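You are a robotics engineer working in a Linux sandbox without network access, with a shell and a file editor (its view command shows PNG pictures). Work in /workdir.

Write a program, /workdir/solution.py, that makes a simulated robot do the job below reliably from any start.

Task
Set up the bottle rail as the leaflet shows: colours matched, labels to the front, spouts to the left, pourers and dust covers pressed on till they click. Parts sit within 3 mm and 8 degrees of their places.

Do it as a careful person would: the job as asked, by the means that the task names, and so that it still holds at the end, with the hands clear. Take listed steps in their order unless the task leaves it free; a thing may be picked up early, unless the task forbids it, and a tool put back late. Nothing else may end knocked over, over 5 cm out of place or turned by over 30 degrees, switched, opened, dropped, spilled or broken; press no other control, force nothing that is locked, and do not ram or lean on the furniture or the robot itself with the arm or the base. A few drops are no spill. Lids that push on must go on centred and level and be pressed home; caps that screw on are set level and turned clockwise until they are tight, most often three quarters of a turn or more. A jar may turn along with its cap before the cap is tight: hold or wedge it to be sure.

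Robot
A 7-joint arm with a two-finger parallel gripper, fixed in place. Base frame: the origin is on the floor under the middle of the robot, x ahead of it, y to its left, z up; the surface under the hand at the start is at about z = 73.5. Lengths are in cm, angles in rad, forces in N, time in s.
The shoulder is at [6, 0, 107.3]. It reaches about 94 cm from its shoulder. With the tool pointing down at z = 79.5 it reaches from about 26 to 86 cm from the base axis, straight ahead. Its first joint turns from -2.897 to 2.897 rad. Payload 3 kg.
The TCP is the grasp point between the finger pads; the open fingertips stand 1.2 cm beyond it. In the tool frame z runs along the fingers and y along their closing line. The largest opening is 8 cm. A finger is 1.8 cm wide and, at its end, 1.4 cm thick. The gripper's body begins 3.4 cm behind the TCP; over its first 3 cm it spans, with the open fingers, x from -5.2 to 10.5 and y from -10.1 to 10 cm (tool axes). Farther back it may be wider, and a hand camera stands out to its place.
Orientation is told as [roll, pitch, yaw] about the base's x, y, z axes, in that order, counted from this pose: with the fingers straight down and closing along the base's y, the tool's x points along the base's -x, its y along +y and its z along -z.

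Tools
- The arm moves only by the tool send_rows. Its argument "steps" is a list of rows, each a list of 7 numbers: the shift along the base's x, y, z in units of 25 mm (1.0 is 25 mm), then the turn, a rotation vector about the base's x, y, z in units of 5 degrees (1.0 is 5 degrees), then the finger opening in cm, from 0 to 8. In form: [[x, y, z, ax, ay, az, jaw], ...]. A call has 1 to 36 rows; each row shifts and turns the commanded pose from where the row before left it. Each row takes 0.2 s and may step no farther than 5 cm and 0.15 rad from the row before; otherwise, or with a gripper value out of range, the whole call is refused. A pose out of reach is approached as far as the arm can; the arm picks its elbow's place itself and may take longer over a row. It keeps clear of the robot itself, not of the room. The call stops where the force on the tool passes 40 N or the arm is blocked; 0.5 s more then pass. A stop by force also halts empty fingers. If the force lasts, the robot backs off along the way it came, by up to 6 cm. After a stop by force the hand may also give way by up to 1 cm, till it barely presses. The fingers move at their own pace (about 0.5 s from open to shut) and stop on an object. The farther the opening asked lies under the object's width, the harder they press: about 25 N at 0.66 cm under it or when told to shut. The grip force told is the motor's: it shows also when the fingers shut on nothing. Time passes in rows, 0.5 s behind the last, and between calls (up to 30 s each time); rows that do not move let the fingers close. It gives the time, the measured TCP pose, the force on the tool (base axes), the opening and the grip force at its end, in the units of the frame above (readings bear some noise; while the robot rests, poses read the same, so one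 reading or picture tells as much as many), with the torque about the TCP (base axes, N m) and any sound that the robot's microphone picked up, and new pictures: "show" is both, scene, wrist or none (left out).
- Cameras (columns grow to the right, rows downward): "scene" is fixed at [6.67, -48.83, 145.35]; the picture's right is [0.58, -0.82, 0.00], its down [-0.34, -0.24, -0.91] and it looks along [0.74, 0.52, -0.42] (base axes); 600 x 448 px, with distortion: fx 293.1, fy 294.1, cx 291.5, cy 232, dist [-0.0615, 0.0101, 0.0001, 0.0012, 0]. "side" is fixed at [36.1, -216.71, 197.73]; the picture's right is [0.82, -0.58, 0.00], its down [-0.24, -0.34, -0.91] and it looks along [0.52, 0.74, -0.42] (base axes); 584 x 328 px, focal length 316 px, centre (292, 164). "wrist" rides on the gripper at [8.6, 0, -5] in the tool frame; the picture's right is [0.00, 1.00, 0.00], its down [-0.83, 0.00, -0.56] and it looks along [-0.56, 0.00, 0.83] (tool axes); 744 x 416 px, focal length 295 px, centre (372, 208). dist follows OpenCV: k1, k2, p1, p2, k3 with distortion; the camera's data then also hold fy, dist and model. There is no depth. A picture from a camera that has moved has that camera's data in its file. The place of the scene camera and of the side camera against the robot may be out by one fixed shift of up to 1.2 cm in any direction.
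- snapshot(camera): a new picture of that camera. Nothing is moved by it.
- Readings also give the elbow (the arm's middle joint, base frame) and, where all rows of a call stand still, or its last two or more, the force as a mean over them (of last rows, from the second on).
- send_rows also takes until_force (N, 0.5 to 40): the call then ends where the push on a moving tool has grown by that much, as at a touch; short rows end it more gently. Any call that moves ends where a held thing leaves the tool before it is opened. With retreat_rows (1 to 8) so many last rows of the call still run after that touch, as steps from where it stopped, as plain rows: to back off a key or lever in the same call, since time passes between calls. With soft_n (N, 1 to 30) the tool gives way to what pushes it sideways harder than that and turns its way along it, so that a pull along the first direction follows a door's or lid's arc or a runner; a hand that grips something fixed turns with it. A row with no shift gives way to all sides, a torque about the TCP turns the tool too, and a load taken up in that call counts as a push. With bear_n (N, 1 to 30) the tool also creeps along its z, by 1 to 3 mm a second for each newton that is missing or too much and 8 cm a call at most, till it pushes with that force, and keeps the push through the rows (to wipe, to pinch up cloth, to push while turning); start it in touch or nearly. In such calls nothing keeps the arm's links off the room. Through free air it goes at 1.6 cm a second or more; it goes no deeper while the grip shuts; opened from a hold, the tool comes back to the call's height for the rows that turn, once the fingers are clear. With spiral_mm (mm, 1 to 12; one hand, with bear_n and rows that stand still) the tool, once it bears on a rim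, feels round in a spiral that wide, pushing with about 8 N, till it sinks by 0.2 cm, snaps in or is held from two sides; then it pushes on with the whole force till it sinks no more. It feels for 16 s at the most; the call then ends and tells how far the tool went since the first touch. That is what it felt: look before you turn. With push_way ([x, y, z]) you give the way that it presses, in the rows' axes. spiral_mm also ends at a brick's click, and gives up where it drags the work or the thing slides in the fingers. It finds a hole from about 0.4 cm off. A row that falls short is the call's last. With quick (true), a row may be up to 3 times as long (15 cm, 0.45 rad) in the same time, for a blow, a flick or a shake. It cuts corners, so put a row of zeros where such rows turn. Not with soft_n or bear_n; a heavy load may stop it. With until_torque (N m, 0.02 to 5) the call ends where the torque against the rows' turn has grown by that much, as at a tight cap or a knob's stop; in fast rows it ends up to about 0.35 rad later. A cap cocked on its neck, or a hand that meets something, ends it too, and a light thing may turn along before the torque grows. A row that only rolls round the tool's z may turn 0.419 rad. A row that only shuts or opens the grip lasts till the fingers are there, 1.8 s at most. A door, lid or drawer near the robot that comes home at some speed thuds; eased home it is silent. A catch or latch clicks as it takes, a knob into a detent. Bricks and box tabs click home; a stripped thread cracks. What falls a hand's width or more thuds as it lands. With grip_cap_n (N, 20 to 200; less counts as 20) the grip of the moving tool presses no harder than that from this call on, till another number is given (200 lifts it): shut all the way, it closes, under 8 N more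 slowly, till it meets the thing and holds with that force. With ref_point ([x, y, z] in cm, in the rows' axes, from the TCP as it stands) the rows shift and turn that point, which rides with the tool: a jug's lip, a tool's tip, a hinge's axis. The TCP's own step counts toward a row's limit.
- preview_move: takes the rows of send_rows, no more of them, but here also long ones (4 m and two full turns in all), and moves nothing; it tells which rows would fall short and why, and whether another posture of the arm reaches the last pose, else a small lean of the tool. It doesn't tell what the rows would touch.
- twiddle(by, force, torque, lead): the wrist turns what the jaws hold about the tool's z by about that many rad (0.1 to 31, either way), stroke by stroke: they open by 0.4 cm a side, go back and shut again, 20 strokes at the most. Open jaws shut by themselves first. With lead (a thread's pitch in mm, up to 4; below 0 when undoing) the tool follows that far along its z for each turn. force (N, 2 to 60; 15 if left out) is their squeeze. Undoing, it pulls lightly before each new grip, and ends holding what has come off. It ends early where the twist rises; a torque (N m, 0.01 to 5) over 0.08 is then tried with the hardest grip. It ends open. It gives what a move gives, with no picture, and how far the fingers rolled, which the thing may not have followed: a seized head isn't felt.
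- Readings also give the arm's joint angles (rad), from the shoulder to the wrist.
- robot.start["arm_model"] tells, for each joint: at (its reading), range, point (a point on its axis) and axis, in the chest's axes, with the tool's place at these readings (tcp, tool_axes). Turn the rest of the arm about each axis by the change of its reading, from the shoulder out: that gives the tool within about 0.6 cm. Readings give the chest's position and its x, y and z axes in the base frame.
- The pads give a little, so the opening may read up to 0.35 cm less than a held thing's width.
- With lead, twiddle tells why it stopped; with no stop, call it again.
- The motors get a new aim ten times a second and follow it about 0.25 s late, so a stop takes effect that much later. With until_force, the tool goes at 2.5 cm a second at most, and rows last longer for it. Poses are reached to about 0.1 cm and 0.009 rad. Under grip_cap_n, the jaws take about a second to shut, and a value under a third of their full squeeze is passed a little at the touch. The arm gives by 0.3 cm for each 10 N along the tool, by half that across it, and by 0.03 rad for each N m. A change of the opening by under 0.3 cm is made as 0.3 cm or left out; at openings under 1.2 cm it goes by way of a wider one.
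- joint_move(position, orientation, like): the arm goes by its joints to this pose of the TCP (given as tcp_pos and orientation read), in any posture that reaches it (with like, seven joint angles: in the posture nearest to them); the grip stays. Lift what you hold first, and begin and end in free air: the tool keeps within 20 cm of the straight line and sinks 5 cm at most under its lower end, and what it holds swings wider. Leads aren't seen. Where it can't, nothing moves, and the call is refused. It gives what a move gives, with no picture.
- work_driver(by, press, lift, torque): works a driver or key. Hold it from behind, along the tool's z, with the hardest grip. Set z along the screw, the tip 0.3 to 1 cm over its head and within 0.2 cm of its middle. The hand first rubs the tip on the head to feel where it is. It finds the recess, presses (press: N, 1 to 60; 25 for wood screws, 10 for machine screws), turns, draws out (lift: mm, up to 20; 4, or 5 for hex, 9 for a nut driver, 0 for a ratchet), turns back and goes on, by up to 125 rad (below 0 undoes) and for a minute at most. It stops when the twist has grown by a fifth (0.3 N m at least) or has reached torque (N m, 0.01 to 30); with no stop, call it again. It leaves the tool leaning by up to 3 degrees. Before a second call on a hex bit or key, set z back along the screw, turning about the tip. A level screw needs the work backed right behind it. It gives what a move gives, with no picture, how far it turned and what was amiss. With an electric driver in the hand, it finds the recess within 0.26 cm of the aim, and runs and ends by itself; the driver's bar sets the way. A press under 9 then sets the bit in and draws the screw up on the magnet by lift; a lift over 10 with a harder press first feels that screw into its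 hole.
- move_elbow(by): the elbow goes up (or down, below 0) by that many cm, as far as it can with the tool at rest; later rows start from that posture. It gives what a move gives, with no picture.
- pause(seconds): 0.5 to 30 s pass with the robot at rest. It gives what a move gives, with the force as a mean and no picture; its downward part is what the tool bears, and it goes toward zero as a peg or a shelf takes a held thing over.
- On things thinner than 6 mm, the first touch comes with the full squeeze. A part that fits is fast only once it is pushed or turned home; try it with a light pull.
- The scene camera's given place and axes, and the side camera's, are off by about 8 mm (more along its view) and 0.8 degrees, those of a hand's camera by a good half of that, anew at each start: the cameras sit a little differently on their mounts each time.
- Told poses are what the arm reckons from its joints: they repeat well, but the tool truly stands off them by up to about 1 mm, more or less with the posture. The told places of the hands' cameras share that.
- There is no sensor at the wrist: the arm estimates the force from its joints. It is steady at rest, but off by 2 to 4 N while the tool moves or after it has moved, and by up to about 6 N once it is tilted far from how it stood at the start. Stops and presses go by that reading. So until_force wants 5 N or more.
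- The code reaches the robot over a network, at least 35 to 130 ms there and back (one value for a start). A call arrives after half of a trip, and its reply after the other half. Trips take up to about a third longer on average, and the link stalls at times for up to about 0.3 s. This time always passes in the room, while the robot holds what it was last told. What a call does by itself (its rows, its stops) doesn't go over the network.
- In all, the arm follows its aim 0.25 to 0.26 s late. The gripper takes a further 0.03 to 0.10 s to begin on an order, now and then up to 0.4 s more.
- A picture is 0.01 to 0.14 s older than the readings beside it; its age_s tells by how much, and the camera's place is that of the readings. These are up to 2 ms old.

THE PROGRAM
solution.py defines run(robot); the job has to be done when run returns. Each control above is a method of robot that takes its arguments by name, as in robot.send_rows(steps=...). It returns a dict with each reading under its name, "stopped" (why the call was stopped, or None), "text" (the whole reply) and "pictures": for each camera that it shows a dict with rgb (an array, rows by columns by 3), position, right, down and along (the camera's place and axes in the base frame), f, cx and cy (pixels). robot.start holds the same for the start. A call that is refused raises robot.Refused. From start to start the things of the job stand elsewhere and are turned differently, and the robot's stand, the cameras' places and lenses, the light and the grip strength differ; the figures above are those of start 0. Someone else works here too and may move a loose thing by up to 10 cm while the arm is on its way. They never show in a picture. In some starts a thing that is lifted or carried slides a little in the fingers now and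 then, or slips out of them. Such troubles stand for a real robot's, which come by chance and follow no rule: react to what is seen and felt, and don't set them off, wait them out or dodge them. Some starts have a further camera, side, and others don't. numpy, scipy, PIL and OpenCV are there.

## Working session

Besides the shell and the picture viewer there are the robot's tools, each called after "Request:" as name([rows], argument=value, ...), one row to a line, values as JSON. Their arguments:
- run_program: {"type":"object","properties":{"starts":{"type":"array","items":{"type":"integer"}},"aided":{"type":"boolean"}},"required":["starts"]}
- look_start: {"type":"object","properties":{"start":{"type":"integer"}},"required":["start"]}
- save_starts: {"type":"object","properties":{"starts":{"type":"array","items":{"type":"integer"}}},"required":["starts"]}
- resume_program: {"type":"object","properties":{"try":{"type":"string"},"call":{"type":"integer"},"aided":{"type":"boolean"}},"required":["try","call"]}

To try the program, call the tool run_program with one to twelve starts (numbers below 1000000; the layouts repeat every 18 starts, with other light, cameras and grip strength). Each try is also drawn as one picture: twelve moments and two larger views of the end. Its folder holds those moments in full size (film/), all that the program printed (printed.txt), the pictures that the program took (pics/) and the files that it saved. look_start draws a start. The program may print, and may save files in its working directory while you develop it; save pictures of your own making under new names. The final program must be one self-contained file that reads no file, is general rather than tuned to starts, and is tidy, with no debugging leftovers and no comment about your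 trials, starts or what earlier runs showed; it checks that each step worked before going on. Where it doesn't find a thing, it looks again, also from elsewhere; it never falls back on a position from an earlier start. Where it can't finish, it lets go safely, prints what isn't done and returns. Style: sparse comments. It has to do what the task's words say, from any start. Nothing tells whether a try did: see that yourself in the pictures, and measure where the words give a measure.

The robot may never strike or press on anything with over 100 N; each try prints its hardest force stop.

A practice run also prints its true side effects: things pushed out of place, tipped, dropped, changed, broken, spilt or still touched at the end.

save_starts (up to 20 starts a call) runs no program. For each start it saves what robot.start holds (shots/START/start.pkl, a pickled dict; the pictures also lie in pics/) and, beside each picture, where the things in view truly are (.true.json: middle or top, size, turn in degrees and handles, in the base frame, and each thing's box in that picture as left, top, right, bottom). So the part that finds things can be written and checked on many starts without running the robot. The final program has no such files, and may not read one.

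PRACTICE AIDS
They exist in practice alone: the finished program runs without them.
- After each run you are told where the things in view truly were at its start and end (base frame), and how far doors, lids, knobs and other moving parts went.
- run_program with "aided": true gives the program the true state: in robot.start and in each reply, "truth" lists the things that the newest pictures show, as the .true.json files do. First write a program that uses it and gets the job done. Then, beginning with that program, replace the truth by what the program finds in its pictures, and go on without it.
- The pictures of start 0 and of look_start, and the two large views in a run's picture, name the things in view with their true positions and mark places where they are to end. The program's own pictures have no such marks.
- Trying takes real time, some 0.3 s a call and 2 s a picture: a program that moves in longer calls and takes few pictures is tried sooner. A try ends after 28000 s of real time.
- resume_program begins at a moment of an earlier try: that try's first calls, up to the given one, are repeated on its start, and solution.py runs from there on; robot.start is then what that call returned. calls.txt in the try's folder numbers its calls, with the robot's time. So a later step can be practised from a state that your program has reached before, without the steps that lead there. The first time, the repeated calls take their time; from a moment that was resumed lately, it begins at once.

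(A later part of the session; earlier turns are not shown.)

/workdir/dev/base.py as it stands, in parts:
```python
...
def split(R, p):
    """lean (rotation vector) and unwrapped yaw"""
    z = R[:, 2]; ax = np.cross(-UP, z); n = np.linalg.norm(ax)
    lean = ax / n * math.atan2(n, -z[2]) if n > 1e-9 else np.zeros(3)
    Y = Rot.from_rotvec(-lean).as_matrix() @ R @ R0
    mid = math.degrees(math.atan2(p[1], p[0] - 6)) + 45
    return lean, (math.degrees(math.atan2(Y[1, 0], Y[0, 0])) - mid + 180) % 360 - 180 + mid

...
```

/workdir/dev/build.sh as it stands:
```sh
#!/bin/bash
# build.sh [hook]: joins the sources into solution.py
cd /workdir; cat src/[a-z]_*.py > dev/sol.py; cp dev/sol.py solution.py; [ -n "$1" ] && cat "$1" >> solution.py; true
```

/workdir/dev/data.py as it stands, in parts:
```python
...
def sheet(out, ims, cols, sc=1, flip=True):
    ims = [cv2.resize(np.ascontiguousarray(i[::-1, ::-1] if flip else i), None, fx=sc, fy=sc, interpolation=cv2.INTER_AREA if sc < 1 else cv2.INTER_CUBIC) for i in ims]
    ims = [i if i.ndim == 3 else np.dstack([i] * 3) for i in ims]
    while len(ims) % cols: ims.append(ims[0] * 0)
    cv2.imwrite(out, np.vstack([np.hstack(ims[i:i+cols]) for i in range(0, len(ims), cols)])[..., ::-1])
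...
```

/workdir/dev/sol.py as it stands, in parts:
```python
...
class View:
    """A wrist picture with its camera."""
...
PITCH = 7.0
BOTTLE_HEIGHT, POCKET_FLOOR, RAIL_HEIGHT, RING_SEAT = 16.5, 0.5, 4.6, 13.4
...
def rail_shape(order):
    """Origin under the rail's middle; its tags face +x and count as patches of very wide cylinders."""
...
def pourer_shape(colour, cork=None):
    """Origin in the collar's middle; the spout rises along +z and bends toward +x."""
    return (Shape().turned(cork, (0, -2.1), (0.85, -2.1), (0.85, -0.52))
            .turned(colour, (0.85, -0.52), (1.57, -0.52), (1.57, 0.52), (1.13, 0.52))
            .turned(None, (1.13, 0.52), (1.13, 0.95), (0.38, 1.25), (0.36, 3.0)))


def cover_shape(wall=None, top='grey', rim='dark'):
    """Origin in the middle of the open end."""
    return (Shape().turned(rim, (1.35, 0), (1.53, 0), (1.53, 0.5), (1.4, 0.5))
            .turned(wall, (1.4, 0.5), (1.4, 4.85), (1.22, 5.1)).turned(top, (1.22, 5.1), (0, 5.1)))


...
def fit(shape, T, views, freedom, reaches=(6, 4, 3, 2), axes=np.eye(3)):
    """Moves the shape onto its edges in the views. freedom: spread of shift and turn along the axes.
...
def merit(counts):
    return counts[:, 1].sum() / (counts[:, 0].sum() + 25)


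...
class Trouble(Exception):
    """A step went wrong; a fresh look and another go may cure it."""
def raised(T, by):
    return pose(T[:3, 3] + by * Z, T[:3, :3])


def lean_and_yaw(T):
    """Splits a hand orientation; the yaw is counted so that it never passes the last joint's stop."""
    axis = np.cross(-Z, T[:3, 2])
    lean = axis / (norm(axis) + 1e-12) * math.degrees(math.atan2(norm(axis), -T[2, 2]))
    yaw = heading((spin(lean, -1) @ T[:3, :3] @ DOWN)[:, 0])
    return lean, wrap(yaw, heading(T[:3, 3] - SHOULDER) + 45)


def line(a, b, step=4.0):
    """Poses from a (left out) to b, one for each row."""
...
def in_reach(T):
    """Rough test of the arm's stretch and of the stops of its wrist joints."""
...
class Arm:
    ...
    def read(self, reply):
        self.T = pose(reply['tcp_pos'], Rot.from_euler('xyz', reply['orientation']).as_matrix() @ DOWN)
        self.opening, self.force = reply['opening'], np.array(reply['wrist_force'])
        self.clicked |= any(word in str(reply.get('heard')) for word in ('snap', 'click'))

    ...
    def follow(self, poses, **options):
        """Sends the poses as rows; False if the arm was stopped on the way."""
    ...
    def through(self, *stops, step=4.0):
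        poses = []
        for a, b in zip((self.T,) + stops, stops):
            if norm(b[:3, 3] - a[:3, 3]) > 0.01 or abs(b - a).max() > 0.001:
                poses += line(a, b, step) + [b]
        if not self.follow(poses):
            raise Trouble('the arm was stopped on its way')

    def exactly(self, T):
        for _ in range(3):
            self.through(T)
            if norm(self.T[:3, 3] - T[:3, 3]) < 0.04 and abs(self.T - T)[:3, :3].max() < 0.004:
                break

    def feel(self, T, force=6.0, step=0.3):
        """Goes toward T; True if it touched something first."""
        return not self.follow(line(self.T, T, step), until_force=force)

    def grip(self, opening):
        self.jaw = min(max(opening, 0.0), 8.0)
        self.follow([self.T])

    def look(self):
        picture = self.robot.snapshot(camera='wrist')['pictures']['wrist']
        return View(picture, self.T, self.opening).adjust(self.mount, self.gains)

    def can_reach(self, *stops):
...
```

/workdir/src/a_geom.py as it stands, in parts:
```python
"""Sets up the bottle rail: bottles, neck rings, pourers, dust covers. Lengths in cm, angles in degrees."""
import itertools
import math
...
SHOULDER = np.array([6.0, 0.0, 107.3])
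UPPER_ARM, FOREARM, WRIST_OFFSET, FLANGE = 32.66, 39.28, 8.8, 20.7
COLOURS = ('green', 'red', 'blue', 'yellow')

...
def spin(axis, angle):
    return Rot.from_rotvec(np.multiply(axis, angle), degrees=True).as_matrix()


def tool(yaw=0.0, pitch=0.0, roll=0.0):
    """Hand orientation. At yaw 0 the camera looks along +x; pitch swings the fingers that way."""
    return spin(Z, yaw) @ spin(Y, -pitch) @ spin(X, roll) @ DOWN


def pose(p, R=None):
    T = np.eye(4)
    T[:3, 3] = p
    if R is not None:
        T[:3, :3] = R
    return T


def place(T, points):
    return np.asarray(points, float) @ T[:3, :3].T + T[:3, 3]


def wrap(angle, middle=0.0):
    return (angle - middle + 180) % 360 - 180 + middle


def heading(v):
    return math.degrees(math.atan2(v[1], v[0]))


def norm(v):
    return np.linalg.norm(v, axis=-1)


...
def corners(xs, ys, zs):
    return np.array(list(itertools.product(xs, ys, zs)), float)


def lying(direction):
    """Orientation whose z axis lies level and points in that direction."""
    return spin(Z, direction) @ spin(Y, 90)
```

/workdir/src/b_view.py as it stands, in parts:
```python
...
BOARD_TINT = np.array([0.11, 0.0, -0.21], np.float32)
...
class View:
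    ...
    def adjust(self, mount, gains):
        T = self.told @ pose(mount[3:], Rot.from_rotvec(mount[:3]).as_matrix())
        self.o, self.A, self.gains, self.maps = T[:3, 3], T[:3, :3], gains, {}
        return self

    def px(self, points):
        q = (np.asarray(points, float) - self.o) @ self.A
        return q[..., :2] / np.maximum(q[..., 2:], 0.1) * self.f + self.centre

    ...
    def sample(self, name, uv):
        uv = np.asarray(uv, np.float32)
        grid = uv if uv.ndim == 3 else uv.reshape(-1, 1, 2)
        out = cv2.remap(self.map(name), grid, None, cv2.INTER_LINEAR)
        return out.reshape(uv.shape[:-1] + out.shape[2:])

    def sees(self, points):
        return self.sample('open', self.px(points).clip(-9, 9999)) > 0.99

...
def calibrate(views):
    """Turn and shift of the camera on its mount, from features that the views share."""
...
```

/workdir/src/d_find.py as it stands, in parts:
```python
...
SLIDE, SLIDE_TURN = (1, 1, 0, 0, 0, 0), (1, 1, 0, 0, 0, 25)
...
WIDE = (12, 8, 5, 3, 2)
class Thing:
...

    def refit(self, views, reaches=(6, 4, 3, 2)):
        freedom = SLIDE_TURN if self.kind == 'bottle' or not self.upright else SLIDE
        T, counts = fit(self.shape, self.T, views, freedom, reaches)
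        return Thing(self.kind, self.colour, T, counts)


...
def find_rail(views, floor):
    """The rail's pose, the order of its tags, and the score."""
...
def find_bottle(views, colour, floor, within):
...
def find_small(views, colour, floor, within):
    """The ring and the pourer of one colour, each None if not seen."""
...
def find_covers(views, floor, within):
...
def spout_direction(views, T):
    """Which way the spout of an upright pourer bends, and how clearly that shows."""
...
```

```bash
cd /workdir; cat > src/f_plan.py <<'E'
# ---------------------------------------------------------------- room for the hand

# The work place in the rail's frame. A column is: middle x and y, half sizes x and y, radius round that, top.
BOARD = dict(middle=(-10.3, 0.0), half=(16.5, 43.0), thickness=0.9)
FURNITURE = np.array([(0, 0, 3.4, 14.1, 0, 4.7), (0, 0, 5, 14, 0, 0.4),  # rail
                      (-11.2, 57.5, 15, 12, 0, 8.8), (-11.2, 59, 13, 10, 0, 16),  # tub
                      (-4.3, -53, 8.3, 8.3, 0, 8),  # bin
                      (-20.8, 13, 0, 0, 1.62, 1.8), *((-19.3, y, 0, 0, 1.62, 1.8) for y in (20.5, 28, 35.5))])  # holders
LEAFLET = dict(foot=8.4, slope=0.6, top=26.0)
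# Cylinders along each part's axis: from, to, radius.
BULK = {'bottle': ((0, 12.3, 2.7), (12.3, 16.5, 1.35)), 'ring': ((-0.6, 0.6, 2.1),),
        'pourer': ((-2.1, -0.5, 0.9), (-0.5, 0.6, 1.6), (0.6, 2.6, 0.5), (2.6, 5.1, 1.2)), 'cover': ((0, 5.1, 1.55),)}


def balls(radius, xs, ys, zs):
    points = corners(xs, ys, zs)
    return np.c_[points, np.full(len(points), radius)]


HAND_BODY = np.concatenate([
    balls(1.0, (-0.95, 0.95), np.linspace(-8.4, 8.4, 17), (-4.4,)),
    balls(2.1, (0,), np.linspace(-8.1, 8.1, 11), (-6.3, -8.3)), balls(3.1, (0,), (-4, 0, 4), (-8.5,)),
    balls(1.0, (-4.3,), (-1.3, 0, 1.3), (-5.4, -7.1)),
    balls(1.0, (9.2,), (-1.3, 0, 1.3), (-5.7, -6.6)), balls(1.3, (7.3,), (-1, 1), (-7.1,)), balls(1.6, (4.5,), (0,), (-9,)),
    balls(4.6, (0,), (0,), (-14,)), balls(3.2, (0,), (-6,), (-14,)), balls(6.0, (0,), (0,), (-19, -25))])


def hand_balls(opening):
    w = opening / 2
    finger = np.concatenate([balls(0.15, (-0.75, 0, 0.75), (w + 0.15, w + 0.72, w + 1.3), (1.05, 0)),
                             *(balls(1.0, (0,), (w + 0.9 + 0.5 * k,), (-0.7 - 0.85 * k,)) for k in range(4))])
    return np.r_[finger, finger * [1, -1, 1, 1], HAND_BODY]


def load_balls(kind, held):
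    along = [(z, r) for low, high, r in BULK[kind] for inset in [min(0.6 * r, (high - low) / 2)]
             for z in np.linspace(low + inset, high - inset, math.ceil((high - low) / r))]
    return np.array([(*place(held, (0, 0, z)), r) for z, r in along])


class Room:
    """The furniture and the given things as obstacles."""

    def __init__(self, site, things):
        self.into = np.linalg.inv(site)
        columns = []
        for thing in things:
            T = self.into @ thing.T
            level = norm(T[:2, 2])
            for low, high, r in BULK[thing.kind]:
                for z in np.linspace(high, low, math.ceil((high - low) * level / 0.9 + 0.01)):
                    x, y, top = place(T, (0, 0, z))
                    columns.append((x, y, 0, 0, r, top + r * level))
        self.columns = np.r_[FURNITURE, np.reshape(columns, (-1, 6))]

    def gap(self, hand, body, floor=0.0):
        """Least distance of the balls to anything, for the hand at this pose or anywhere straight above it."""
        P, r = place(self.into @ hand, body[:, :3]), body[:, 3]
        c = self.columns
        side = abs(P[:, None, :2] - c[:, :2]) - c[:, 2:4]
        side = norm(np.maximum(side, 0)) + np.minimum(side.max(2), 0) - c[:, 4]
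        over = P[:, 2:] - c[:, 5]
        to_columns = np.hypot(np.maximum(side, 0), np.maximum(over, 0)) + np.minimum(np.maximum(side, over), 0)
        to_leaflet = np.maximum(0.85 * (LEAFLET['foot'] + LEAFLET['slope'] * P[:, 2] - P[:, 0]), P[:, 2] - LEAFLET['top'])
        to_floor = P[:, 2] - floor + 1.0 * (r < 0.2)  # the pads are set close to it on purpose
        return (np.minimum(np.minimum(to_columns.min(1), to_leaflet), to_floor) - r).min()

    def risk(self, hand, opening):
        gap = self.gap(hand, hand_balls(opening)) if in_reach(hand) else -1
        return 4 * max(0.0, 1.3 - gap) ** 2 if gap > 0.15 else math.inf


# ---------------------------------------------------------------- ways to take a thing

Grasp = collections.namedtuple('Grasp', 'cost hand opening width')
ROUND = range(0, 360, 10)


def strain(hand):
    """Cost of a hand that leans or is turned far from its easy posture."""
    lean, yaw = lean_and_yaw(hand)
    return norm(lean) / 30 + (max(0.0, abs(yaw - heading(hand[:3, 3] - SHOULDER) - 30) - 60) / 100) ** 2


def pad_depth(pitch):
    return 1.2 * math.cos(math.radians(pitch)) + 0.9 * abs(math.sin(math.radians(pitch)))


def upright_grasps(thing):
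    front = heading(thing.T[:3, 0])
    if thing.kind == 'ring':
        for yaw, pitch, slack in itertools.product(ROUND, (0, 10, -10, 20, -20, 26, 31, -30, -38, -45), (1.4, 0.8)):
            R = tool(yaw, pitch)
            back = np.r_[R[:2, 2], 0] * (0.6 if abs(pitch) > 30 else 0.1)
            yield Grasp(1.4 - slack, pose(thing.p - back + (pad_depth(pitch) - 0.42) * Z, R), 4.2 + slack, 4.2)
    elif thing.kind == 'pourer':
        for flip, off in itertools.product((0, 180), (0, 10, -10, 20, -20, 35, -35)):
            yield Grasp(abs(off) / 15, pose(thing.p + 2.5 * Z, tool(front + flip + off)), 2.6, 0.72)
    elif thing.kind == 'bottle':
        for off in ROUND:
            yield Grasp(abs(wrap(off)) / 200, pose(thing.p + 14.6 * Z, tool(front + 180 + off)), 5.5, 2.6)
    else:
        for yaw, slack in itertools.product(ROUND, (1.8, 1.0)):
            yield Grasp(1.8 - slack, pose(thing.p + 3.6 * Z, tool(yaw)), 3.0 + slack, 3.0)


def raising_grasps(thing):
    """For a lying thing: the hand leans toward its top, so that it leans the other way once the thing stands."""
    along, width = {'pourer': (0.0, 3.2), 'cover': (3.5, 3.0), 'bottle': (14.6, 2.6)}[thing.kind]
    for pitch, slack in itertools.product((-45, -42), (1.6, 0.9)):
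        R = tool(heading(thing.T[:3, 2]), pitch)
        yield Grasp(1.6 - slack, pose(place(thing.T, (0, 0, along)) - 0.35 * R[:, 2], R), width + slack, width)


def shifting_grasps(thing):
    """For a lying thing that is only to be laid down elsewhere."""
    top = heading(thing.T[:3, 2])
    holds = {'pourer': ((0, 3.2, 0), (-1.55, 1.75, 0.6), (2.2, 0.72, 0.8)),
             'cover': ((2.8, 3.0, 0), (4.0, 3.0, 0.3), (1.6, 3.0, 0.3)), 'bottle': ((7, 5.4, 0),)}[thing.kind]
    for flip, pitch in itertools.product((0, 180), (0, 12, -12, 24, -24, -36)):
        for (along, width, cost), off, slack in itertools.product(holds, (0, 15, -15), (1.6, 0.9)):
            R = tool(top + flip + off, pitch)
            yield Grasp(cost + abs(off) / 20 + 1.6 - slack, pose(place(thing.T, (0, 0, along)) - 0.35 * R[:, 2], R),
                        width + slack + abs(off) / 30, width)
        if thing.kind == 'pourer':  # by the two faces of the collar
            for off in (0, 10, -10):
                R = tool(top + 90 + flip + off, pitch)
                yield Grasp(2 + abs(off) / 15, pose(thing.p - 2.38 * R[:, 2], R), 2.2 + abs(off) / 30, 1.04)


E
sed -i 's/^import itertools$/import collections\nimport itertools/' src/a_geom.py
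cat > src/g_job.py <<'E'
# ---------------------------------------------------------------- the job

KINDS = ('bottle', 'ring', 'pourer', 'cover')
# Height of each part's origin over the bottle's foot, and how far above that it first meets its seat.
SEAT = {'bottle': 0.0, 'ring': RING_SEAT, 'pourer': BOTTLE_HEIGHT + 0.52, 'cover': BOTTLE_HEIGHT + 1.1}
ENTRY = {'bottle': 4.2, 'ring': 3.7, 'pourer': 1.6, 'cover': 4.6}
# Places to look from, in the rail's frame: x, y, z, yaw, pitch.
LEFT = ((-14, -2, 31, 0, 0), (-12, 9, 26, 0, -22), (-6, 15, 28, -45, 10), (-16, 27, 25, 0, 0), (-10, 21, 25, 0, 30),
        (-10, 21, 26, 45, 10), (-12, 27, 26, 90, 0), (-6, 17, 28, 135, 0), (-10, 23, 28, 180, -10))
FRONT = ((-6, 3, 28, 90, -20), (-20, -27, 22, 90, -10), (-20, -22, 22, 0, -10), (-14, -3, 22, 0, -15))
RIGHT = ((-7, -9, 27, -80, 15), (-18, -28, 25, 0, 15), (-7, -47, 27, 90, 15), (1, -29, 27, 165, -5))
SWEEP = {'bottle': RIGHT, 'ring': LEFT, 'pourer': LEFT, 'cover': FRONT}
BOARD_TOP = 74.4


class Job:
    def __init__(self, robot):
        self.arm = Arm(robot)
        self.site, self.order = None, COLOURS
        self.loose, self.seated, self.clicked = [], {}, set()
        self.load = None

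    # ---- moving

    def room(self, *without):
        return Room(self.site, [t for t in self.loose + list(self.seated.values()) if t not in without])

    def route(self, goal):
        """Up, across as low as is clear, and down."""
        start, room = self.arm.T, self.room()
        body = hand_balls(self.arm.opening)
        if self.load:
            body = np.r_[body, load_balls(self.load.kind, self.load.T)]
        height = max(start[2, 3], goal[2, 3])
        across = [start] + line(start, goal, 2.5)
        floor = 6.0 if norm(goal[:2, 3] - start[:2, 3]) > 4 else 0.0
        while height < 120 and any(room.gap(raised(T, height - T[2, 3]), body, floor) < 1.5 for T in across):
            height += 1
        return raised(start, height - start[2, 3]), raised(goal, height - goal[2, 3]), goal

    def travel(self, goal):
        self.arm.through(*self.route(goal), step=3.0 if self.load else 4.5)

    def look_from(self, T):
        room, body = self.room(), hand_balls(8)
        while room.gap(T, body) < 2:
            T = raised(T, 1)
        if in_reach(T):
            self.arm.jaw = 8.0
            self.travel(T)
            return self.arm.look()

    def look_at(self, point, yaw, pitch, distance):
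        """A picture with the point in its middle, from as near that bearing as the arm can get."""
        room, body = self.room(), hand_balls(8)
        for turn, farther, tip in itertools.product((0, 25, -25, 50, -50), (0, 4, 9), (0, -12, 15)):
            R = tool(yaw + turn, pitch + tip)
            T = pose(point - R @ (CAMERA + (distance + farther) * CAMERA_WAY), R)
            if in_reach(T) and room.gap(T, body) >= 2:
                return self.look_from(T)

    def sweep(self, places):
        views = [self.look_from(self.site @ pose(p[:3], tool(*p[3:]))) for p in places]
        return [view for view in views if view]

    # ---- finding

    def survey(self):
        for x, y in ((60, 19), (62, 5), (62, 33), (52, 19), (68, -10)):
            self.arm.through(pose((x, y, 100), tool(0, 25)))
            first = self.arm.look()
            rail, self.order, score = find_rail([first], BOARD_TOP)
            if score > 0.5:
                break
        else:
            raise Trouble('the rail is not in sight')
        self.site = pose([*rail[:2, 3], BOARD_TOP], rail[:3, :3] @ spin(Z, 180))
        views = {places: self.sweep(places) for places in (LEFT, FRONT, RIGHT)}
        every = [first, *itertools.chain(*views.values())]
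        self.arm.mount, _ = calibrate(every)
        board = place(self.site, corners(np.arange(-25, -6, 2), np.arange(-8, 10, 2), (0,)))
        colour = np.median(np.log(np.concatenate([v.sample('image', v.px(board))[v.sees(board)] for v in every]) + 1), 0)
        self.arm.gains = np.exp(BOARD_TINT - colour + colour[1]).astype(np.float32)
        for view in every:
            view.adjust(self.arm.mount, self.arm.gains)
        facing = [v for v in every if (v.o - rail[:3, 3]) @ rail[:3, 0] > 10]
        rail, _ = fit(rail_shape(self.order), rail, facing, (1, 1, 0.5, 0, 0, 5), WIDE)
        self.site = rail @ pose(0, spin(Z, 180))
        for kind in ('bottle', 'ring', 'cover'):
            self.search(kind, views[SWEEP[kind]])

    def on_board(self, point):
        x, y, _ = place(np.linalg.inv(self.site), point)
        return (abs(np.subtract((x, y), BOARD['middle'])) < np.add(BOARD['half'], 2)).all() and not (abs(x) < 4 and abs(y) < 14.5)

    def search(self, kind, views):
        """Replaces what is known of the loose things of that kind by what the views show."""
        floor = self.site[2, 3]
        if kind == 'bottle':
            found = [find_bottle(views, c, floor, self.on_board) for c in COLOURS if (kind, c) not in self.seated]
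        elif kind == 'cover':
            found = find_covers(views, floor, self.on_board)
        else:
            found = [t for c in COLOURS if ('pourer', c) not in self.seated for t in find_small(views, c, floor, self.on_board)]
        kinds = [k for k in KINDS if SWEEP[k] == SWEEP[kind]]
        self.loose = [t for t in self.loose if t.kind not in kinds]
        self.loose += [t for t in found if t and (t.kind, t.colour) not in self.seated]

    def seat(self, kind, colour):
        T = self.site @ pose((0, (1.5 - self.order.index(colour)) * PITCH, POCKET_FLOOR), spin(Z, 180 if kind == 'bottle' else 90))
        if kind != 'bottle':
            T[:2, 3] = self.seated['bottle', colour].p[:2]
        return raised(T, SEAT[kind])

    def over_rail(self, thing):
        x, y, _ = place(np.linalg.inv(self.site), thing.p)
        return abs(x) < 2.5 and abs(y) < 13

    def measure(self, thing, views, reaches=WIDE):
        freedom = (1, 1, 0.5, 0, 0, 25 if thing.kind == 'bottle' else 0) if self.over_rail(thing) else None
        thing = thing.refit(views, reaches, freedom)
        if thing.kind == 'pourer' and thing.upright:
            thing.T = pose(thing.p, spin(Z, spout_direction(views, thing.T)[0]))
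        return thing

    def inspect(self, thing):
        """Looks closely at a thing; gives it as it is now (None if it isn't there) and the views."""
        out = heading(thing.p - SHOULDER)
        if thing.kind == 'bottle':
            ways = [(heading(-thing.T[:3, 0]) + side, 15, 24) for side in (45, -45)]
        elif self.over_rail(thing):
            ways = {'ring': [(0, 10, 20)], 'cover': [(0, 25, 20)], 'pourer': [(0, 10, 17), (90, 0, 17)]}[thing.kind]
        else:
            ways = [(out, 0, 17), (out + 90, 0, 17)]
        views = [view for way in ways for view in [self.look_at(thing.middle, *way)] if view]
        fresh = self.measure(thing, views)
        self.loose.remove(thing)
        if fresh.score < 0.3:
            return None, views
        self.loose.append(fresh)
        return fresh, views

    def locate(self, kind, colour):
        seat = self.seat(kind, colour)
        for places in (SWEEP[kind], LEFT + FRONT + RIGHT, None):
            known = [t for t in self.loose if t.kind == kind and t.colour in (colour, None)]
            if known:
                thing, views = self.inspect(min(known, key=lambda t: norm(t.p - seat[:3, 3]) + 50 * (not t.upright)))
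                if thing:
                    return thing, views
            if places:
                self.search(kind, self.sweep(places))
        raise Trouble('it is not in sight')

    # ---- planning

    def stack(self, thing, colour):
        return [thing] + [t for (_, c), t in self.seated.items() if c == colour]

    def best_drop(self, room, held, opening, goals):
        """Cost and pose of the best of the goals for a thing held like that."""
        hands = [(cost, T, T @ np.linalg.inv(held)) for cost, T in goals]
        return min(((cost + strain(hand) + room.risk(hand, opening), T) for cost, T, hand in hands), key=lambda g: g[0])

    def plan(self, thing, colour, grasps, goals):
        """The best grasp that suits both the place of the thing and one of the goals, and that goal."""
        here = self.room(*(self.stack(thing, colour) if self.over_rail(thing) else [thing]))
        there = self.room(*self.stack(thing, colour))
        rated = sorted(((g.cost + strain(g.hand) + here.risk(g.hand, g.opening), g) for g in grasps), key=lambda g: g[0])
        plans = []
        for cost, grasp in rated[:16]:
            if cost < math.inf:
                held = np.linalg.inv(grasp.hand) @ thing.T
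                more, goal = self.best_drop(there, held, grasp.opening, goals)
                plans.append((cost + more, grasp, goal, goal @ np.linalg.inv(held)))
        for cost, grasp, goal, hand in sorted(plans, key=lambda p: p[0]):
            above = raised(grasp.hand, 12)
            if cost < math.inf and self.arm.can_reach(above, grasp.hand, above, raised(hand, 6), hand):
                return grasp, goal
        return None

    def seat_goals(self, thing, colour):
        seat = self.seat(thing.kind, colour)
        aimed = thing.kind == 'bottle' or thing.kind == 'pourer' and thing.upright
        return [(3 + abs(wrap(a)) / 20 if a and aimed else 0, seat @ pose(0, spin(Z, a))) for a in ROUND]

    def resting_goals(self, thing):
        """Free places where a lying thing can be raised with ease."""
        room, goals = self.room(thing), []
        for x, y in itertools.product((-16, -13, -10), range(-36, 37, 4)):
            p = place(self.site, (x, y, 0))
            for turn in (0, 30, -30):
                T = pose([*p[:2], thing.p[2]], lying(heading(p - SHOULDER) + turn))
                grasp = next(raising_grasps(Thing(thing.kind, thing.colour, T)))
                if room.gap(T, load_balls(thing.kind, np.eye(4)), -9) > 3 and room.risk(grasp.hand, 7) < 0.5:
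                    goals.append((norm(p - thing.p) / 30 + abs(turn) / 100, T))
        return sorted(goals, key=lambda g: g[0])[:20]

    # ---- handling

    def pick(self, thing, views, grasp):
        """Takes the thing and notes how it sits in the hand."""
        arm = self.arm
        view = self.look_from(raised(grasp.hand, 6))
        if not view or self.measure(thing, [view], (3, 2)).score < 0.2:
            raise Trouble('it has been moved')
        fresh = self.measure(thing, views + [view], (3, 2))
        hand = fresh.T @ np.linalg.inv(thing.T) @ grasp.hand
        arm.jaw = grasp.opening
        arm.exactly(raised(hand, 4))
        if arm.feel(raised(hand, 0.3), 7, 0.5):
            raise Trouble('the fingers met something')
        arm.exactly(hand)
        arm.grip(0)
        self.loose.remove(thing)
        self.load = Thing(thing.kind, thing.colour, np.linalg.inv(arm.T) @ fresh.T)
        if not -0.45 < arm.opening - grasp.width < 0.4:
            raise Trouble('the grip missed')
        if thing.upright:
            self.load.T[1, 3] = 0

    def check_load(self):
        """Looks how the load sits in the fingers now."""
        load, hand = self.load, self.arm.T
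        shape = {'pourer': pourer_shape(load.colour, 'dark'), 'cover': cover_shape(None, None)}.get(load.kind, load.shape)
        T, counts = fit(shape, hand @ load.T, [self.arm.look()], (0.3, 0.05, 0.3, 0, 3, 0), (12, 8, 5, 3, 2), hand[:3, :3])
        self.seen = np.linalg.inv(hand) @ T, merit(counts)

    def hand_for(self, goal):
        return goal @ np.linalg.inv(self.load.T)

    def insert(self, goal):
        """Lowers the load onto its seat; where it meets a rim, it tries a little to the side."""
        arm, kind = self.arm, self.load.kind
        offsets = [np.zeros(3)] + [r * spin(Z, a + 120 * r / 0.2)[:, 0] for r in (0.15, 0.3, 0.45) for a in range(0, 360, 60)]
        for offset in offsets:
            hand = self.hand_for(goal)
            hand[:3, 3] += offset
            if kind == 'cover':
                aside = pose(hand[:3, 3] + 0.3 * self.site[:3, 1], hand[:3, :3])
                arm.exactly(raised(aside, ENTRY[kind] + 0.8))
                if not arm.feel(raised(aside, 2.0), 5):
                    arm.feel(raised(hand, 1.0), 5)
                    arm.feel(raised(hand, -0.8), 5)
            else:
                arm.exactly(raised(hand, ENTRY[kind] + 0.7))
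                arm.feel(raised(hand, -0.8), 5)
            if arm.T[2, 3] - hand[2, 3] < 0.5:
                return
            arm.through(raised(arm.T, 1.2))
        raise Trouble('it does not go in')

    def press(self):
        """Pushes down till a click is heard."""
        arm = self.arm
        arm.clicked, touch = False, arm.T
        for _ in range(10):
            arm.feel(raised(arm.T, -0.35), 20, 0.2)
            if arm.clicked or arm.force[2] > 32:
                break
        while arm.force[2] > 6 and arm.T[2, 3] < touch[2, 3] + 0.5:
            arm.through(raised(arm.T, 0.25))
        return arm.clicked

    def release(self, goal, opening):
        self.loose.append(Thing(self.load.kind, self.load.colour, goal))
        self.load = None
        self.arm.grip(opening)
        self.arm.through(raised(self.arm.T, 7))

    def in_place(self, thing, colour):
        seat = self.seat(thing.kind, colour)
        off = thing.p - seat[:3, 3]
        turned = abs(wrap(heading(thing.T[:3, 0]) - heading(seat[:3, 0]))) if thing.kind in ('bottle', 'pourer') else 0
        return (thing.upright and norm(off[:2]) < 0.3 and abs(off[2]) < 0.35 and turned < 4
                and (thing.kind in ('bottle', 'ring') or (thing.kind, colour) in self.clicked))

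    def advance(self, kind, colour):
        """One go at a part; True once it is seen in its place."""
        thing, views = self.locate(kind, colour)
        if self.in_place(thing, colour):
            self.loose.remove(thing)
            self.seated[kind, colour] = thing
            return True
        grasps = upright_grasps(thing) if thing.upright else raising_grasps(thing)
        plan = self.plan(thing, colour, grasps, self.seat_goals(thing, colour))
        to_seat = plan is not None
        if not to_seat and not thing.upright:
            plan = self.plan(thing, colour, shifting_grasps(thing), self.resting_goals(thing))
        if not plan:
            raise Trouble('there is no room to take it')
        grasp, goal = plan
        self.pick(thing, views, grasp)
        if not to_seat:
            self.travel(raised(self.hand_for(goal), 2))
            self.arm.feel(raised(self.hand_for(goal), 0.05), 5)
        else:
            if not self.over_rail(thing):
                self.travel(raised(self.hand_for(goal), ENTRY[kind] + 1.5))
                self.check_load()
                self.insert(goal)
            else:
                self.arm.through(raised(self.arm.T, 0.3), raised(self.hand_for(goal), 0.3))
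                self.arm.feel(raised(self.hand_for(goal), -0.8), 5)
            if thing.upright and kind in ('pourer', 'cover') and self.press():
                self.clicked.add((kind, colour))
        self.release(goal, grasp.opening)
        return False

    def recover(self):
        self.load = None
        self.arm.grip(self.arm.opening + 1.5)
        self.arm.follow(line(self.arm.T, raised(self.arm.T, max(0.0, 104 - self.arm.T[2, 3]))))

    def install(self, kind, colour):
        for _ in range(7):
            try:
                if self.advance(kind, colour):
                    return True
            except Trouble as trouble:
                print(f'{colour} {kind}: {trouble}')
                self.recover()
        return False


def run(robot):
    job = Job(robot)
    job.survey()
    for kind in KINDS:
        for colour in reversed(job.order):
            if not job.install(kind, colour):
                print(f'Not done: {colour} {kind}')
                return
    job.recover()
E
python3 - <<'E'
s=open('/workdir/src/d_find.py').read()
s=s.replace('''    def refit(self, views, reaches=(6, 4, 3, 2)):
        freedom = SLIDE_TURN if self.kind == 'bottle' or not self.upright else SLIDE
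''','''    def refit(self, views, reaches=(6, 4, 3, 2), freedom=None):
        freedom = freedom or (SLIDE_TURN if self.kind == 'bottle' or not self.upright else SLIDE)
''')
open('/workdir/src/d_find.py','w').write(s)
s=open('/workdir/src/a_geom.py').read()
s=s.replace("COLOURS = (","CAMERA, CAMERA_WAY = np.array([8.6, 0.0, -5.0]), np.array([-0.56, 0.0, 0.83])\nCOLOURS = (")
open('/workdir/src/a_geom.py','w').write(s)
E
cat > dev/hook.py <<'E'


# ================= debug hook
import pickle, time as _time
np.set_printoptions(precision=2, suppress=True, linewidth=200)
_D = dict(views=[], truth=[], calls=0, tag='', job=None)
_NAMES = dict(green='gin', red='rum', blue='vodka', yellow='tequila')
def _log(*a): print(f"[{_D['calls']} v{len(_D['views'])}]", *a, flush=True)
class _Spy:
    def __init__(s, r): s._r = r; s.start = r.start; s.Refused = r.Refused
    def __getattr__(s, n):
        f = getattr(s._r, n)
        def g(**k):
            r = f(**k); _D['calls'] += 1
            if r.get('truth') and n == 'snapshot': _D['truth'] = r['truth']
            if n != 'preview_move' and n != 'snapshot':
                odd = [x for x in r if x.startswith('out of')]
                if (r['stopped'] and 'until_force' not in k) or odd or (r.get('heard') and r.get('heard') != 'snap') or (r['stopped'] and not r['stopped'].startswith(_D.get('usual', 'the push'))):
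                    _log('   !', n, (r['stopped'] or '')[:110], odd, r.get('heard'), r['tcp_pos'], 'F', r['wrist_force'], 'o', r['opening'])
            if n == 'preview_move' and 'would fall short' in r: _log('   preview:', r['would fall short'][:110])
            return r
        return g
def _true(kind, colour, T):
    name = {'bottle': _NAMES.get(colour), 'ring': f'{colour} neck', 'pourer': f'{colour} pourer', 'cover': 'cover'}[kind]
    m = place(T, (0, 0, dict(bottle=8.25, ring=0, pourer=1.5, cover=2.55)[kind]))
    c = [t for t in _D['truth'] if name in t['name']]
    if not c: return ''
    t = min(c, key=lambda t: norm(m - t['centre']))
    o = f"err {m - t['centre']} tilt {t['tilt']}"
    if kind == 'bottle': o += f" dyaw {wrap(heading(T[:3, 0]) - t['yaw'] + 90):.0f}"
    if kind == 'pourer' and t['tilt'] < 20: o += f" dyaw {wrap(heading(T[:3, 0]) - t['yaw'] - 180):.0f}"
    return o
def _th(t): return 'None' if t is None else f"{t} {t.p} {heading(t.T[:3, 0 if t.upright else 2]):.0f}{'' if t.upright else 'L'} m{t.score:.2f} {_true(t.kind, t.colour, t.T)}"
def _hand(T):
    lean, yaw = lean_and_yaw(T); return f'{T[:3, 3]} yaw {yaw:.0f} pitch {math.degrees(math.asin(-T[2, 0])):.0f}'
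def _wrap(cls, name, after):
    f = getattr(cls, name)
    def g(s, *a, **k):
        r = f(s, *a, **k); after(s, r, *a); return r
    setattr(cls, name, g)
def _looked(s, v):
    j = _D['job']
    _D['views'].append(dict(png=cv2.imencode('.png', v.rgb)[1], told=v.told, f=v.f, centre=v.centre, hand=v.hand, opening=v.opening, truth=_D['truth'], call=_D['calls'],
                            load=j.load and (j.load.kind, j.load.colour, j.load.T.copy())))
_wrap(Arm, 'look', _looked)
_wrap(Job, 'survey', lambda s, r: _log('site', s.site[:3, 3], f'{heading(s.site[:3, 0]):.2f}', 'mount', np.degrees(s.arm.mount[:3]), s.arm.mount[3:], len(s.loose), 'things'))
_wrap(Job, 'search', lambda s, r, k, v: _log('search', k, ' '.join(f"{str(t.colour)[0]}{t.kind[0]}({t.p[0]:.0f},{t.p[1]:.0f}{'' if t.upright else 'L'}|{t.score:.2f})" for t in s.loose if SWEEP[t.kind] == SWEEP[k])))
_wrap(Job, 'inspect', lambda s, r, t: _log('inspect', _th(r[0])))
_wrap(Job, 'plan', lambda s, r, *a: _log('  plan', r and f'{_hand(r[0].hand)} open {r[0].opening:.1f} -> {_hand(r[1] @ np.linalg.inv(a[0].T) @ r[0].hand)}'))
_wrap(Job, 'pick', lambda s, r, *a: _log('  picked', s.arm.opening, 'held', s.load.p))
_wrap(Job, 'check_load', lambda s, r, *a: _log('  load: assumed', _true(s.load.kind, s.load.colour, s.arm.T @ s.load.T), '| seen-assumed', s.seen[0][:3, 3] - s.load.p, Rot.from_matrix(s.seen[0][:3, :3] @ s.load.T[:3, :3].T).as_rotvec(degrees=True), f'm{s.seen[1]:.2f}'))
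_f = Arm.feel
def _feel(s, T, *a):
    r = _f(s, T, *a); _D.setdefault('feels', []).append(f'{s.T[2, 3]:.2f}{"*" if r else ""}({s.force[0]:.0f},{s.force[1]:.0f},{s.force[2]:.0f})'); return r
Arm.feel = _feel
def _flush(name):
    def g(s, r, *a): _log('  ' + name, r if r is not None else '', ' '.join(_D.get('feels', []))); _D['feels'] = []
    return g
for _n in ('insert', 'press'): _wrap(Job, _n, _flush(_n))
_wrap(Job, 'pick', lambda *a: _D.update(feels=[]))
_wrap(Job, '__init__', lambda s, *a: _D.update(job=s))
_states = {}
def _keep(s, *a): _states[_D['calls']] = pickle.dumps(dict(site=s.site, order=s.order, mount=s.arm.mount, gains=s.arm.gains, clicked=s.clicked, jaw=s.arm.jaw,
    loose=[(t.kind, t.colour, t.T) for t in s.loose], seated={k: (t.kind, t.colour, t.T) for k, t in s.seated.items()}))
_wrap(Job, 'survey', _keep); _wrap(Job, 'install', lambda s, r, *a: (_keep(s), _log('==', *a, r)))
_run = run
def run(robot):
    t0 = _time.process_time()
    try: _run(_Spy(robot))
    finally:
        j = _D['job']; _log(f'cpu {_time.process_time() - t0:.0f}')
        pickle.dump(dict(views=_D['views'], mount=j.arm.mount, gains=j.arm.gains, site=j.site, states=_states), open('log.pkl', 'wb'))
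E
dev/build.sh dev/hook.py; python3 -c "import sys; sys.path.insert(0,'.'); import solution"; grep -rh "until_force\|stopped" runs/008_start0/calls.txt | head -3 | cut -c1-300
```

```text
(no output)
```

Request:
run_program(starts=[7], aided=true)

```text
start 7: the program ran to its end; ended at 446 s after 286 calls; force stops 0; side effects: none; picture: runs/012_start7/film.png
truly, at the start (base frame, cm): house gin bottle middle [69.0, -13.0, 82.6], turned -78.0 degrees; green neck ring middle [58.7, 57.0, 75.0], turned 8.0 degrees; house rum bottle middle [60.5, -8.0, 82.6], turned -110.0 degrees; red neck ring middle [75.1, 42.8, 75.0], turned -109.0 degrees; house vodka bottle middle [69.0, -3.0, 82.6], turned -65.0 degrees; blue neck ring middle [73.8, 48.9, 75.0], turned -88.0 degrees; house tequila bottle middle [60.5, -18.0, 82.6], turned -98.0 degrees; yellow neck ring middle [66.4, 58.9, 75.0], turned 81.0 degrees; green pourer middle [52.5, 47.0, 78.2], turned -50.0 degrees; dust cover middle [51.0, 8.0, 76.9], turned -90.0 degrees; red pourer middle [51.0, 32.0, 78.2], turned -150.0 degrees; dust cover middle [51.0, 1.0, 76.9], turned -90.0 degrees; blue pourer middle [52.5, 54.5, 78.2], turned -70.0 degrees; dust cover middle [51.0, -6.0, 76.9], turned -90.0 degrees; yellow pourer middle [52.5, 39.5, 78.2], turned -15.0 degrees; dust cover middle [51.0, -13.0, 76.9], turned -90.0 degrees
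truly, at the end (base frame, cm): house gin bottle middle [71.6, 29.7, 83.2], turned -91.0 degrees; green neck ring middle [58.7, 57.0, 75.0], turned 8.0 degrees; house rum bottle middle [71.8, 22.6, 83.2], turned -90.0 degrees; red neck ring middle [75.1, 42.8, 75.0], turned -109.0 degrees; house vodka bottle middle [71.7, 15.5, 83.2], turned -90.0 degrees; blue neck ring middle [74.2, 57.7, 75.0], turned -87.0 degrees; house tequila bottle middle [71.8, 8.5, 83.2], turned -89.0 degrees; yellow neck ring middle [71.8, 8.7, 88.3], turned 62.0 degrees; green pourer middle [52.5, 47.0, 78.2], turned -50.0 degrees; dust cover middle [51.0, 8.0, 76.9], turned -90.0 degrees; red pourer middle [51.0, 32.0, 78.2], turned -150.0 degrees; dust cover middle [51.0, 1.0, 76.9], turned -90.0 degrees; blue pourer middle [52.5, 54.5, 78.2], turned -70.0 degrees; dust cover middle [51.0, -6.0, 76.9], turned -90.0 degrees; yellow pourer middle [52.5, 39.5, 78.2], turned -15.0 degrees; dust cover middle [51.0, -13.0, 76.9], turned -90.0 degrees
] inspect yellow ring [66.38 58.87 75.  ] 0 m0.94 err [-0.02 -0.03 -0.  ] tilt 0
[211 v44]   plan [66.37 58.83 76.01] yaw 70 pitch 20 open 5.6 -> [71.73  8.46 89.31] yaw 50 pitch 20
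[221 v45]   picked 4.02 held [0.34 0.   0.93]
[223 v46]   load: assumed err [-0.06 -0.06  0.06] tilt 0 | seen-assumed [-0.    0.02  0.03] [0.   0.05 0.  ] m0.80
[227 v46]    ! send_rows stopped in row 17: the force on the tool changed by as much as was asked; the commanded pose now lies on the r [] None [71.78, 8.58, 89.33] F [0.0, 0.5, 0.7] o 4.0
[227 v46]   insert  89.33*(0,0,1)
[231 v47] inspect yellow ring [71.67  8.64 88.48] -20 m0.62 err [-0.13 -0.06  0.18] tilt 0
[231 v47] == ring yellow True
[235 v49] inspect blue ring [73.77 48.86 75.  ] 0 m0.93 err [-0.03 -0.04 -0.  ] tilt 0
[236 v49]   plan [73.76 48.83 76.01] yaw 60 pitch 20 open 5.6 -> [71.65 15.39 89.31] yaw 60 pitch 20
blue ring: it has been moved
[244 v52] inspect None
[245 v52]    ! send_rows  ['out of reach, approached as far as the arm can'] None [74.21, 45.62, 96.63] F [-1.5, -0.3, -0.1] o 8.0
blue ring: the arm was stopped on its way
[247 v52]    ! send_rows  ['out of reach, approached as far as the arm can'] None [74.09, 45.58, 97.84] F [-0.9, -1.0, -0.3] o 8.0
[248 v52]    ! send_rows  ['out of reach, approached as far as the arm can'] None [73.97, 45.37, 99.7] F [-0.4, 0.9, 0.1] o 8.0
blue ring: the arm was stopped on its way
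[250 v52]    ! send_rows  ['out of reach, approached as far as the arm can'] None [73.87, 45.31, 100.76] F [-0.6, -0.1, -0.5] o 8.0
[251 v52]    ! send_rows  ['out of reach, approached as far as the arm can'] None [73.74, 45.23, 101.79] F [-1.2, -1.3, -0.5] o 8.0
blue ring: the arm was stopped on its way
[253 v52]    ! send_rows  ['out of reach, approached as far as the arm can'] None [73.56, 45.05, 102.84] F [-0.8, 0.0, -0.1] o 8.0
[254 v52]    ! send_rows  ['out of reach, approached as far as the arm can'] None [73.43, 45.0, 103.86] F [-0.5, -0.5, -0.1] o 8.0
blue ring: the arm was stopped on its way
[274 v61] search ring gr(59,57|0.97) gp(52,47|0.79) rr(75,43|0.97) rp(51,32|0.71) br(74,58|0.97) bp(53,55|0.72) yp(52,39|0.64)
[278 v63] inspect blue ring [74.2  57.67 75.  ] 0 m0.94 err [-0.   -0.03 -0.  ] tilt 0
[278 v63]   plan None
blue ring: there is no room to take it
[284 v65] inspect blue ring [74.19 57.69 75.  ] 0 m0.94 err [-0.01 -0.01 -0.  ] tilt 0
[284 v65]   plan None
blue ring: there is no room to take it
[286 v65] == ring blue False
Not done: blue ring
[286 v65] cpu 32
```

```bash
cd /workdir; head -42 runs/012_start7/printed.txt | cut -c1-220; grep -m1 "force on the tool changed" runs/012_start7/calls.txt | cut -c1-600; sed -n 237,241p runs/012_start7/calls.txt | cut -c1-200
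```

```text
[36 v18] search bottle gb(69,-13|0.77) rb(60,-8|0.64) bb(69,-3|0.62) yb(60,-18|0.71)
[36 v18] search ring gr(59,57|0.97) gp(52,47|0.72) rr(75,43|0.96) rp(51,32|0.73) br(74,49|0.97) bp(53,55|0.72) yr(66,59|0.93) yp(52,39|0.57)
[36 v18] search cover Nc(51,1|0.68) Nc(51,8|0.67) Nc(51,-6|0.65) Nc(51,-13|0.50)
[36 v18] site [71.73 18.94 74.4 ] -0.01 mount [ 0.18 -0.28 -0.25] [-0.01  0.33  0.69] 16 things
[40 v20] inspect yellow bottle [ 60.5  -18.02  74.4 ] 172 m0.86 err [-0.   -0.02  0.05] tilt 0 dyaw 0
[41 v20]   plan [ 60.5  -18.02  89.  ] yaw -8 pitch -0 open 5.5 -> [71.73  8.44 89.5 ] yaw -0 pitch -0
[51 v21]   picked 2.7 held [-0.05  0.   14.62]
[53 v22]   load: assumed err [-0.03  0.03 -0.05] tilt 0 dyaw -1 | seen-assumed [ 0.01 -0.04 -0.07] [-0.   0.1 -0. ] m0.79
[57 v22]    ! send_rows stopped in row 19: the force on the tool changed by as much as was asked; the commanded pose now lies on the r [] None [71.78, 8.44, 89.58] F [-1.1, 0.5, -0.7] o 2.7
[57 v22]   insert  89.58*(-1,0,-1)
[63 v24] inspect yellow bottle [71.75  8.49 75.  ] -180 m0.86 err [-0.05 -0.01  0.05] tilt 0 dyaw -1
[63 v24] == bottle yellow True
[67 v26] inspect blue bottle [69.   -3.02 74.4 ] -155 m0.82 err [-0.   -0.02  0.05] tilt 0 dyaw -0
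[68 v26]   plan [69.   -3.02 89.  ] yaw 65 pitch -0 open 5.5 -> [71.73 15.44 89.5 ] yaw 40 pitch -0
[76 v27]   picked 2.7 held [ 0.    0.   14.62]
[78 v28]   load: assumed err [ 0.06 -0.1   0.02] tilt 0 dyaw -1 | seen-assumed [ 0.    0.02 -0.01] [ 0.   -0.06 -0.  ] m0.69
[82 v28]    ! send_rows stopped in row 19: the force on the tool changed by as much as was asked; the commanded pose now lies on the r [] None [71.76, 15.47, 89.58] F [-0.4, -0.4, -1.3] o 2.7
[82 v28]   insert  89.58*(-0,-0,-1)
[88 v30] inspect blue bottle [71.67 15.42 74.99] -180 m0.81 err [-0.03 -0.08  0.04] tilt 0 dyaw 0
[88 v30] == bottle blue True
[92 v32] inspect red bottle [60.48 -8.04 74.4 ] 160 m0.86 err [-0.02 -0.04  0.05] tilt 0 dyaw 0
[93 v32]   plan [60.48 -8.04 89.  ] yaw 10 pitch -0 open 5.5 -> [71.73 22.44 89.5 ] yaw 30 pitch -0
[103 v33]   picked 2.68 held [ 0.02  0.   14.57]
[105 v34]   load: assumed err [-0.02 -0.06  0.03] tilt 0 dyaw 0 | seen-assumed [-0.04  0.03 -0.01] [-0.    0.01 -0.  ] m0.75
[109 v34]    ! send_rows stopped in row 18: the force on the tool changed by as much as was asked; the commanded pose now lies on the r [] None [71.75, 22.53, 89.52] F [-0.1, 0.0, 0.0] o 2.68
[109 v34]   insert  89.52*(-0,0,0)
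[115 v36] inspect red bottle [71.73 22.56 74.99] -180 m0.78 err [-0.07 -0.04  0.04] tilt 0 dyaw 0
[115 v36] == bottle red True
[119 v38] inspect green bottle [ 68.98 -13.05  74.4 ] -169 m0.79 err [-0.02 -0.05  0.05] tilt 0 dyaw -1
[120 v38]   plan [ 68.98 -13.05  89.  ] yaw 51 pitch -0 open 5.5 -> [71.74 29.44 89.5 ] yaw 40 pitch -0
[128 v39]   picked 2.7 held [ 0.08  0.   14.68]
[130 v40]   load: assumed err [ 0.37 -0.33 -0.16] tilt 4 dyaw 0 | seen-assumed [ 0.08  0.01 -0.03] [-0.   0.2  0. ] m0.18
[132 v40]    ! send_rows stopped in row 6: the force on the tool changed by as much as was asked; the commanded pose now lies on the ro [] None [71.79, 29.41, 93.5] F [0.7, 0.4, -1.3] o 2.7
[137 v40]    ! send_rows stopped in row 6: the force on the tool changed by as much as was asked; the commanded pose now lies on the ro [] None [71.75, 29.55, 93.51] F [0.7, 0.5, -2.3] o 2.7
[142 v40]    ! send_rows stopped in row 6: the force on the tool changed by as much as was asked; the commanded pose now lies on the ro [] None [71.69, 29.51, 93.53] F [-0.5, -0.2, -2.0] o 2.7
[147 v40]    ! send_rows stopped in row 6: the force on the tool changed by as much as was asked; the commanded pose now lies on the ro [] None [71.73, 29.33, 93.51] F [0.9, -0.4, -2.3] o 2.68
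[152 v40]    ! send_rows stopped in row 5: the force on the tool changed by as much as was asked; the commanded pose now lies on the ro [] None [71.89, 29.38, 93.48] F [1.1, -0.1, -1.3] o 2.68
[157 v40]    ! send_rows stopped in row 6: the force on the tool changed by as much as was asked; the commanded pose now lies on the ro [] None [71.93, 29.36, 93.48] F [0.9, -0.7, -1.7] o 2.68
[162 v40]    ! send_rows stopped in row 6: the force on the tool changed by as much as was asked; the commanded pose now lies on the ro [] None [71.98, 29.54, 93.5] F [-0.4, -0.8, -1.7] o 2.68
[167 v40]    ! send_rows stopped in row 5: the force on the tool changed by as much as was asked; the commanded pose now lies on the ro [] None [71.43, 29.39, 93.53] F [0.2, -0.4, -0.4] o 2.68
[170 v40]    ! send_rows stopped in row 6: the force on the tool changed by as much as was asked; the commanded pose now lies on the ro [] None [71.65, 29.2, 93.5] F [0.5, 1.0, -1.6] o 2.68
[175 v40]    ! send_rows stopped in row 6: the force on the tool changed by as much as was asked; the commanded pose now lies on the ro [] None [71.98, 29.16, 93.45] F [0.3, -0.1, -1.3] o 2.68
237 373.2 s send_rows
238 373.3 s snapshot
239 374.1 s send_rows
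240 375.9 s send_rows
241 378.8 s send_rows
```

```bash
cd /workdir; sed -n 43,56p runs/012_start7/printed.txt | cut -c1-220 | grep -v "! send"; cat > dev/lg.py <<'E'
import sys; sys.path.insert(0,'/workdir/dev')
import glob, pickle, numpy as np, cv2
from data import sheet, overlay
import sol
from sol import *
np.set_printoptions(precision=2,suppress=True,linewidth=200)
def log(run):
    L=pickle.load(open(glob.glob(f'/workdir/runs/{run}*/log.pkl')[0],'rb')); V=[]
    for d in L['views']:
        t=d['told']; v=View(dict(rgb=cv2.imdecode(d['png'],1),f=d['f'],cx=d['centre'][0]+.5,cy=d['centre'][1]+.5,right=t[:3,0],down=t[:3,1],along=t[:3,2],position=t[:3,3]),d['hand'],d['opening']).adjust(L['mount'],L['gains'])
        v.truth,v.load,v.call=d['truth'],d['load'],d['call']; V.append(v)
    return L,V
if __name__=='__main__':
    L,V=log(sys.argv[1]); idx=[int(a)-1 for a in sys.argv[2].split(',')]
    sheet('/workdir/v/a.png',[V[i].rgb for i in idx],int(sys.argv[3]) if len(sys.argv)>3 else 2,float(sys.argv[4]) if len(sys.argv)>4 else 0.75)
E
python3 dev/lg.py 012_start7 34,40,39,46,47,51 2 0.75
```

```text
[200 v40]   insert  93.50*(1,0,-1) 93.51*(1,0,-2) 93.53*(-0,-0,-2) 93.51*(1,-0,-2) 93.48*(1,-0,-1) 93.48*(1,-1,-2) 93.50*(-0,-1,-2) 93.53*(0,-0,-0) 93.50*(0,1,-2) 93.45*(0,-0,-1) 93.46*(-0,-1,-2) 93.54*(-0,-1,-3) 93.51*(
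[206 v42] inspect green bottle [71.64 29.66 74.97] 179 m0.79 err [ 0.04 -0.04  0.02] tilt 0 dyaw -0
[206 v42] == bottle green True
[210 v44] inspect yellow ring [66.38 58.87 75.  ] 0 m0.94 err [-0.02 -0.03 -0.  ] tilt 0
[211 v44]   plan [66.37 58.83 76.01] yaw 70 pitch 20 open 5.6 -> [71.73  8.46 89.31] yaw 50 pitch 20
[221 v45]   picked 4.02 held [0.34 0.   0.93]
[223 v46]   load: assumed err [-0.06 -0.06  0.06] tilt 0 | seen-assumed [-0.    0.02  0.03] [0.   0.05 0.  ] m0.80
[227 v46]   insert  89.33*(0,0,1)
```

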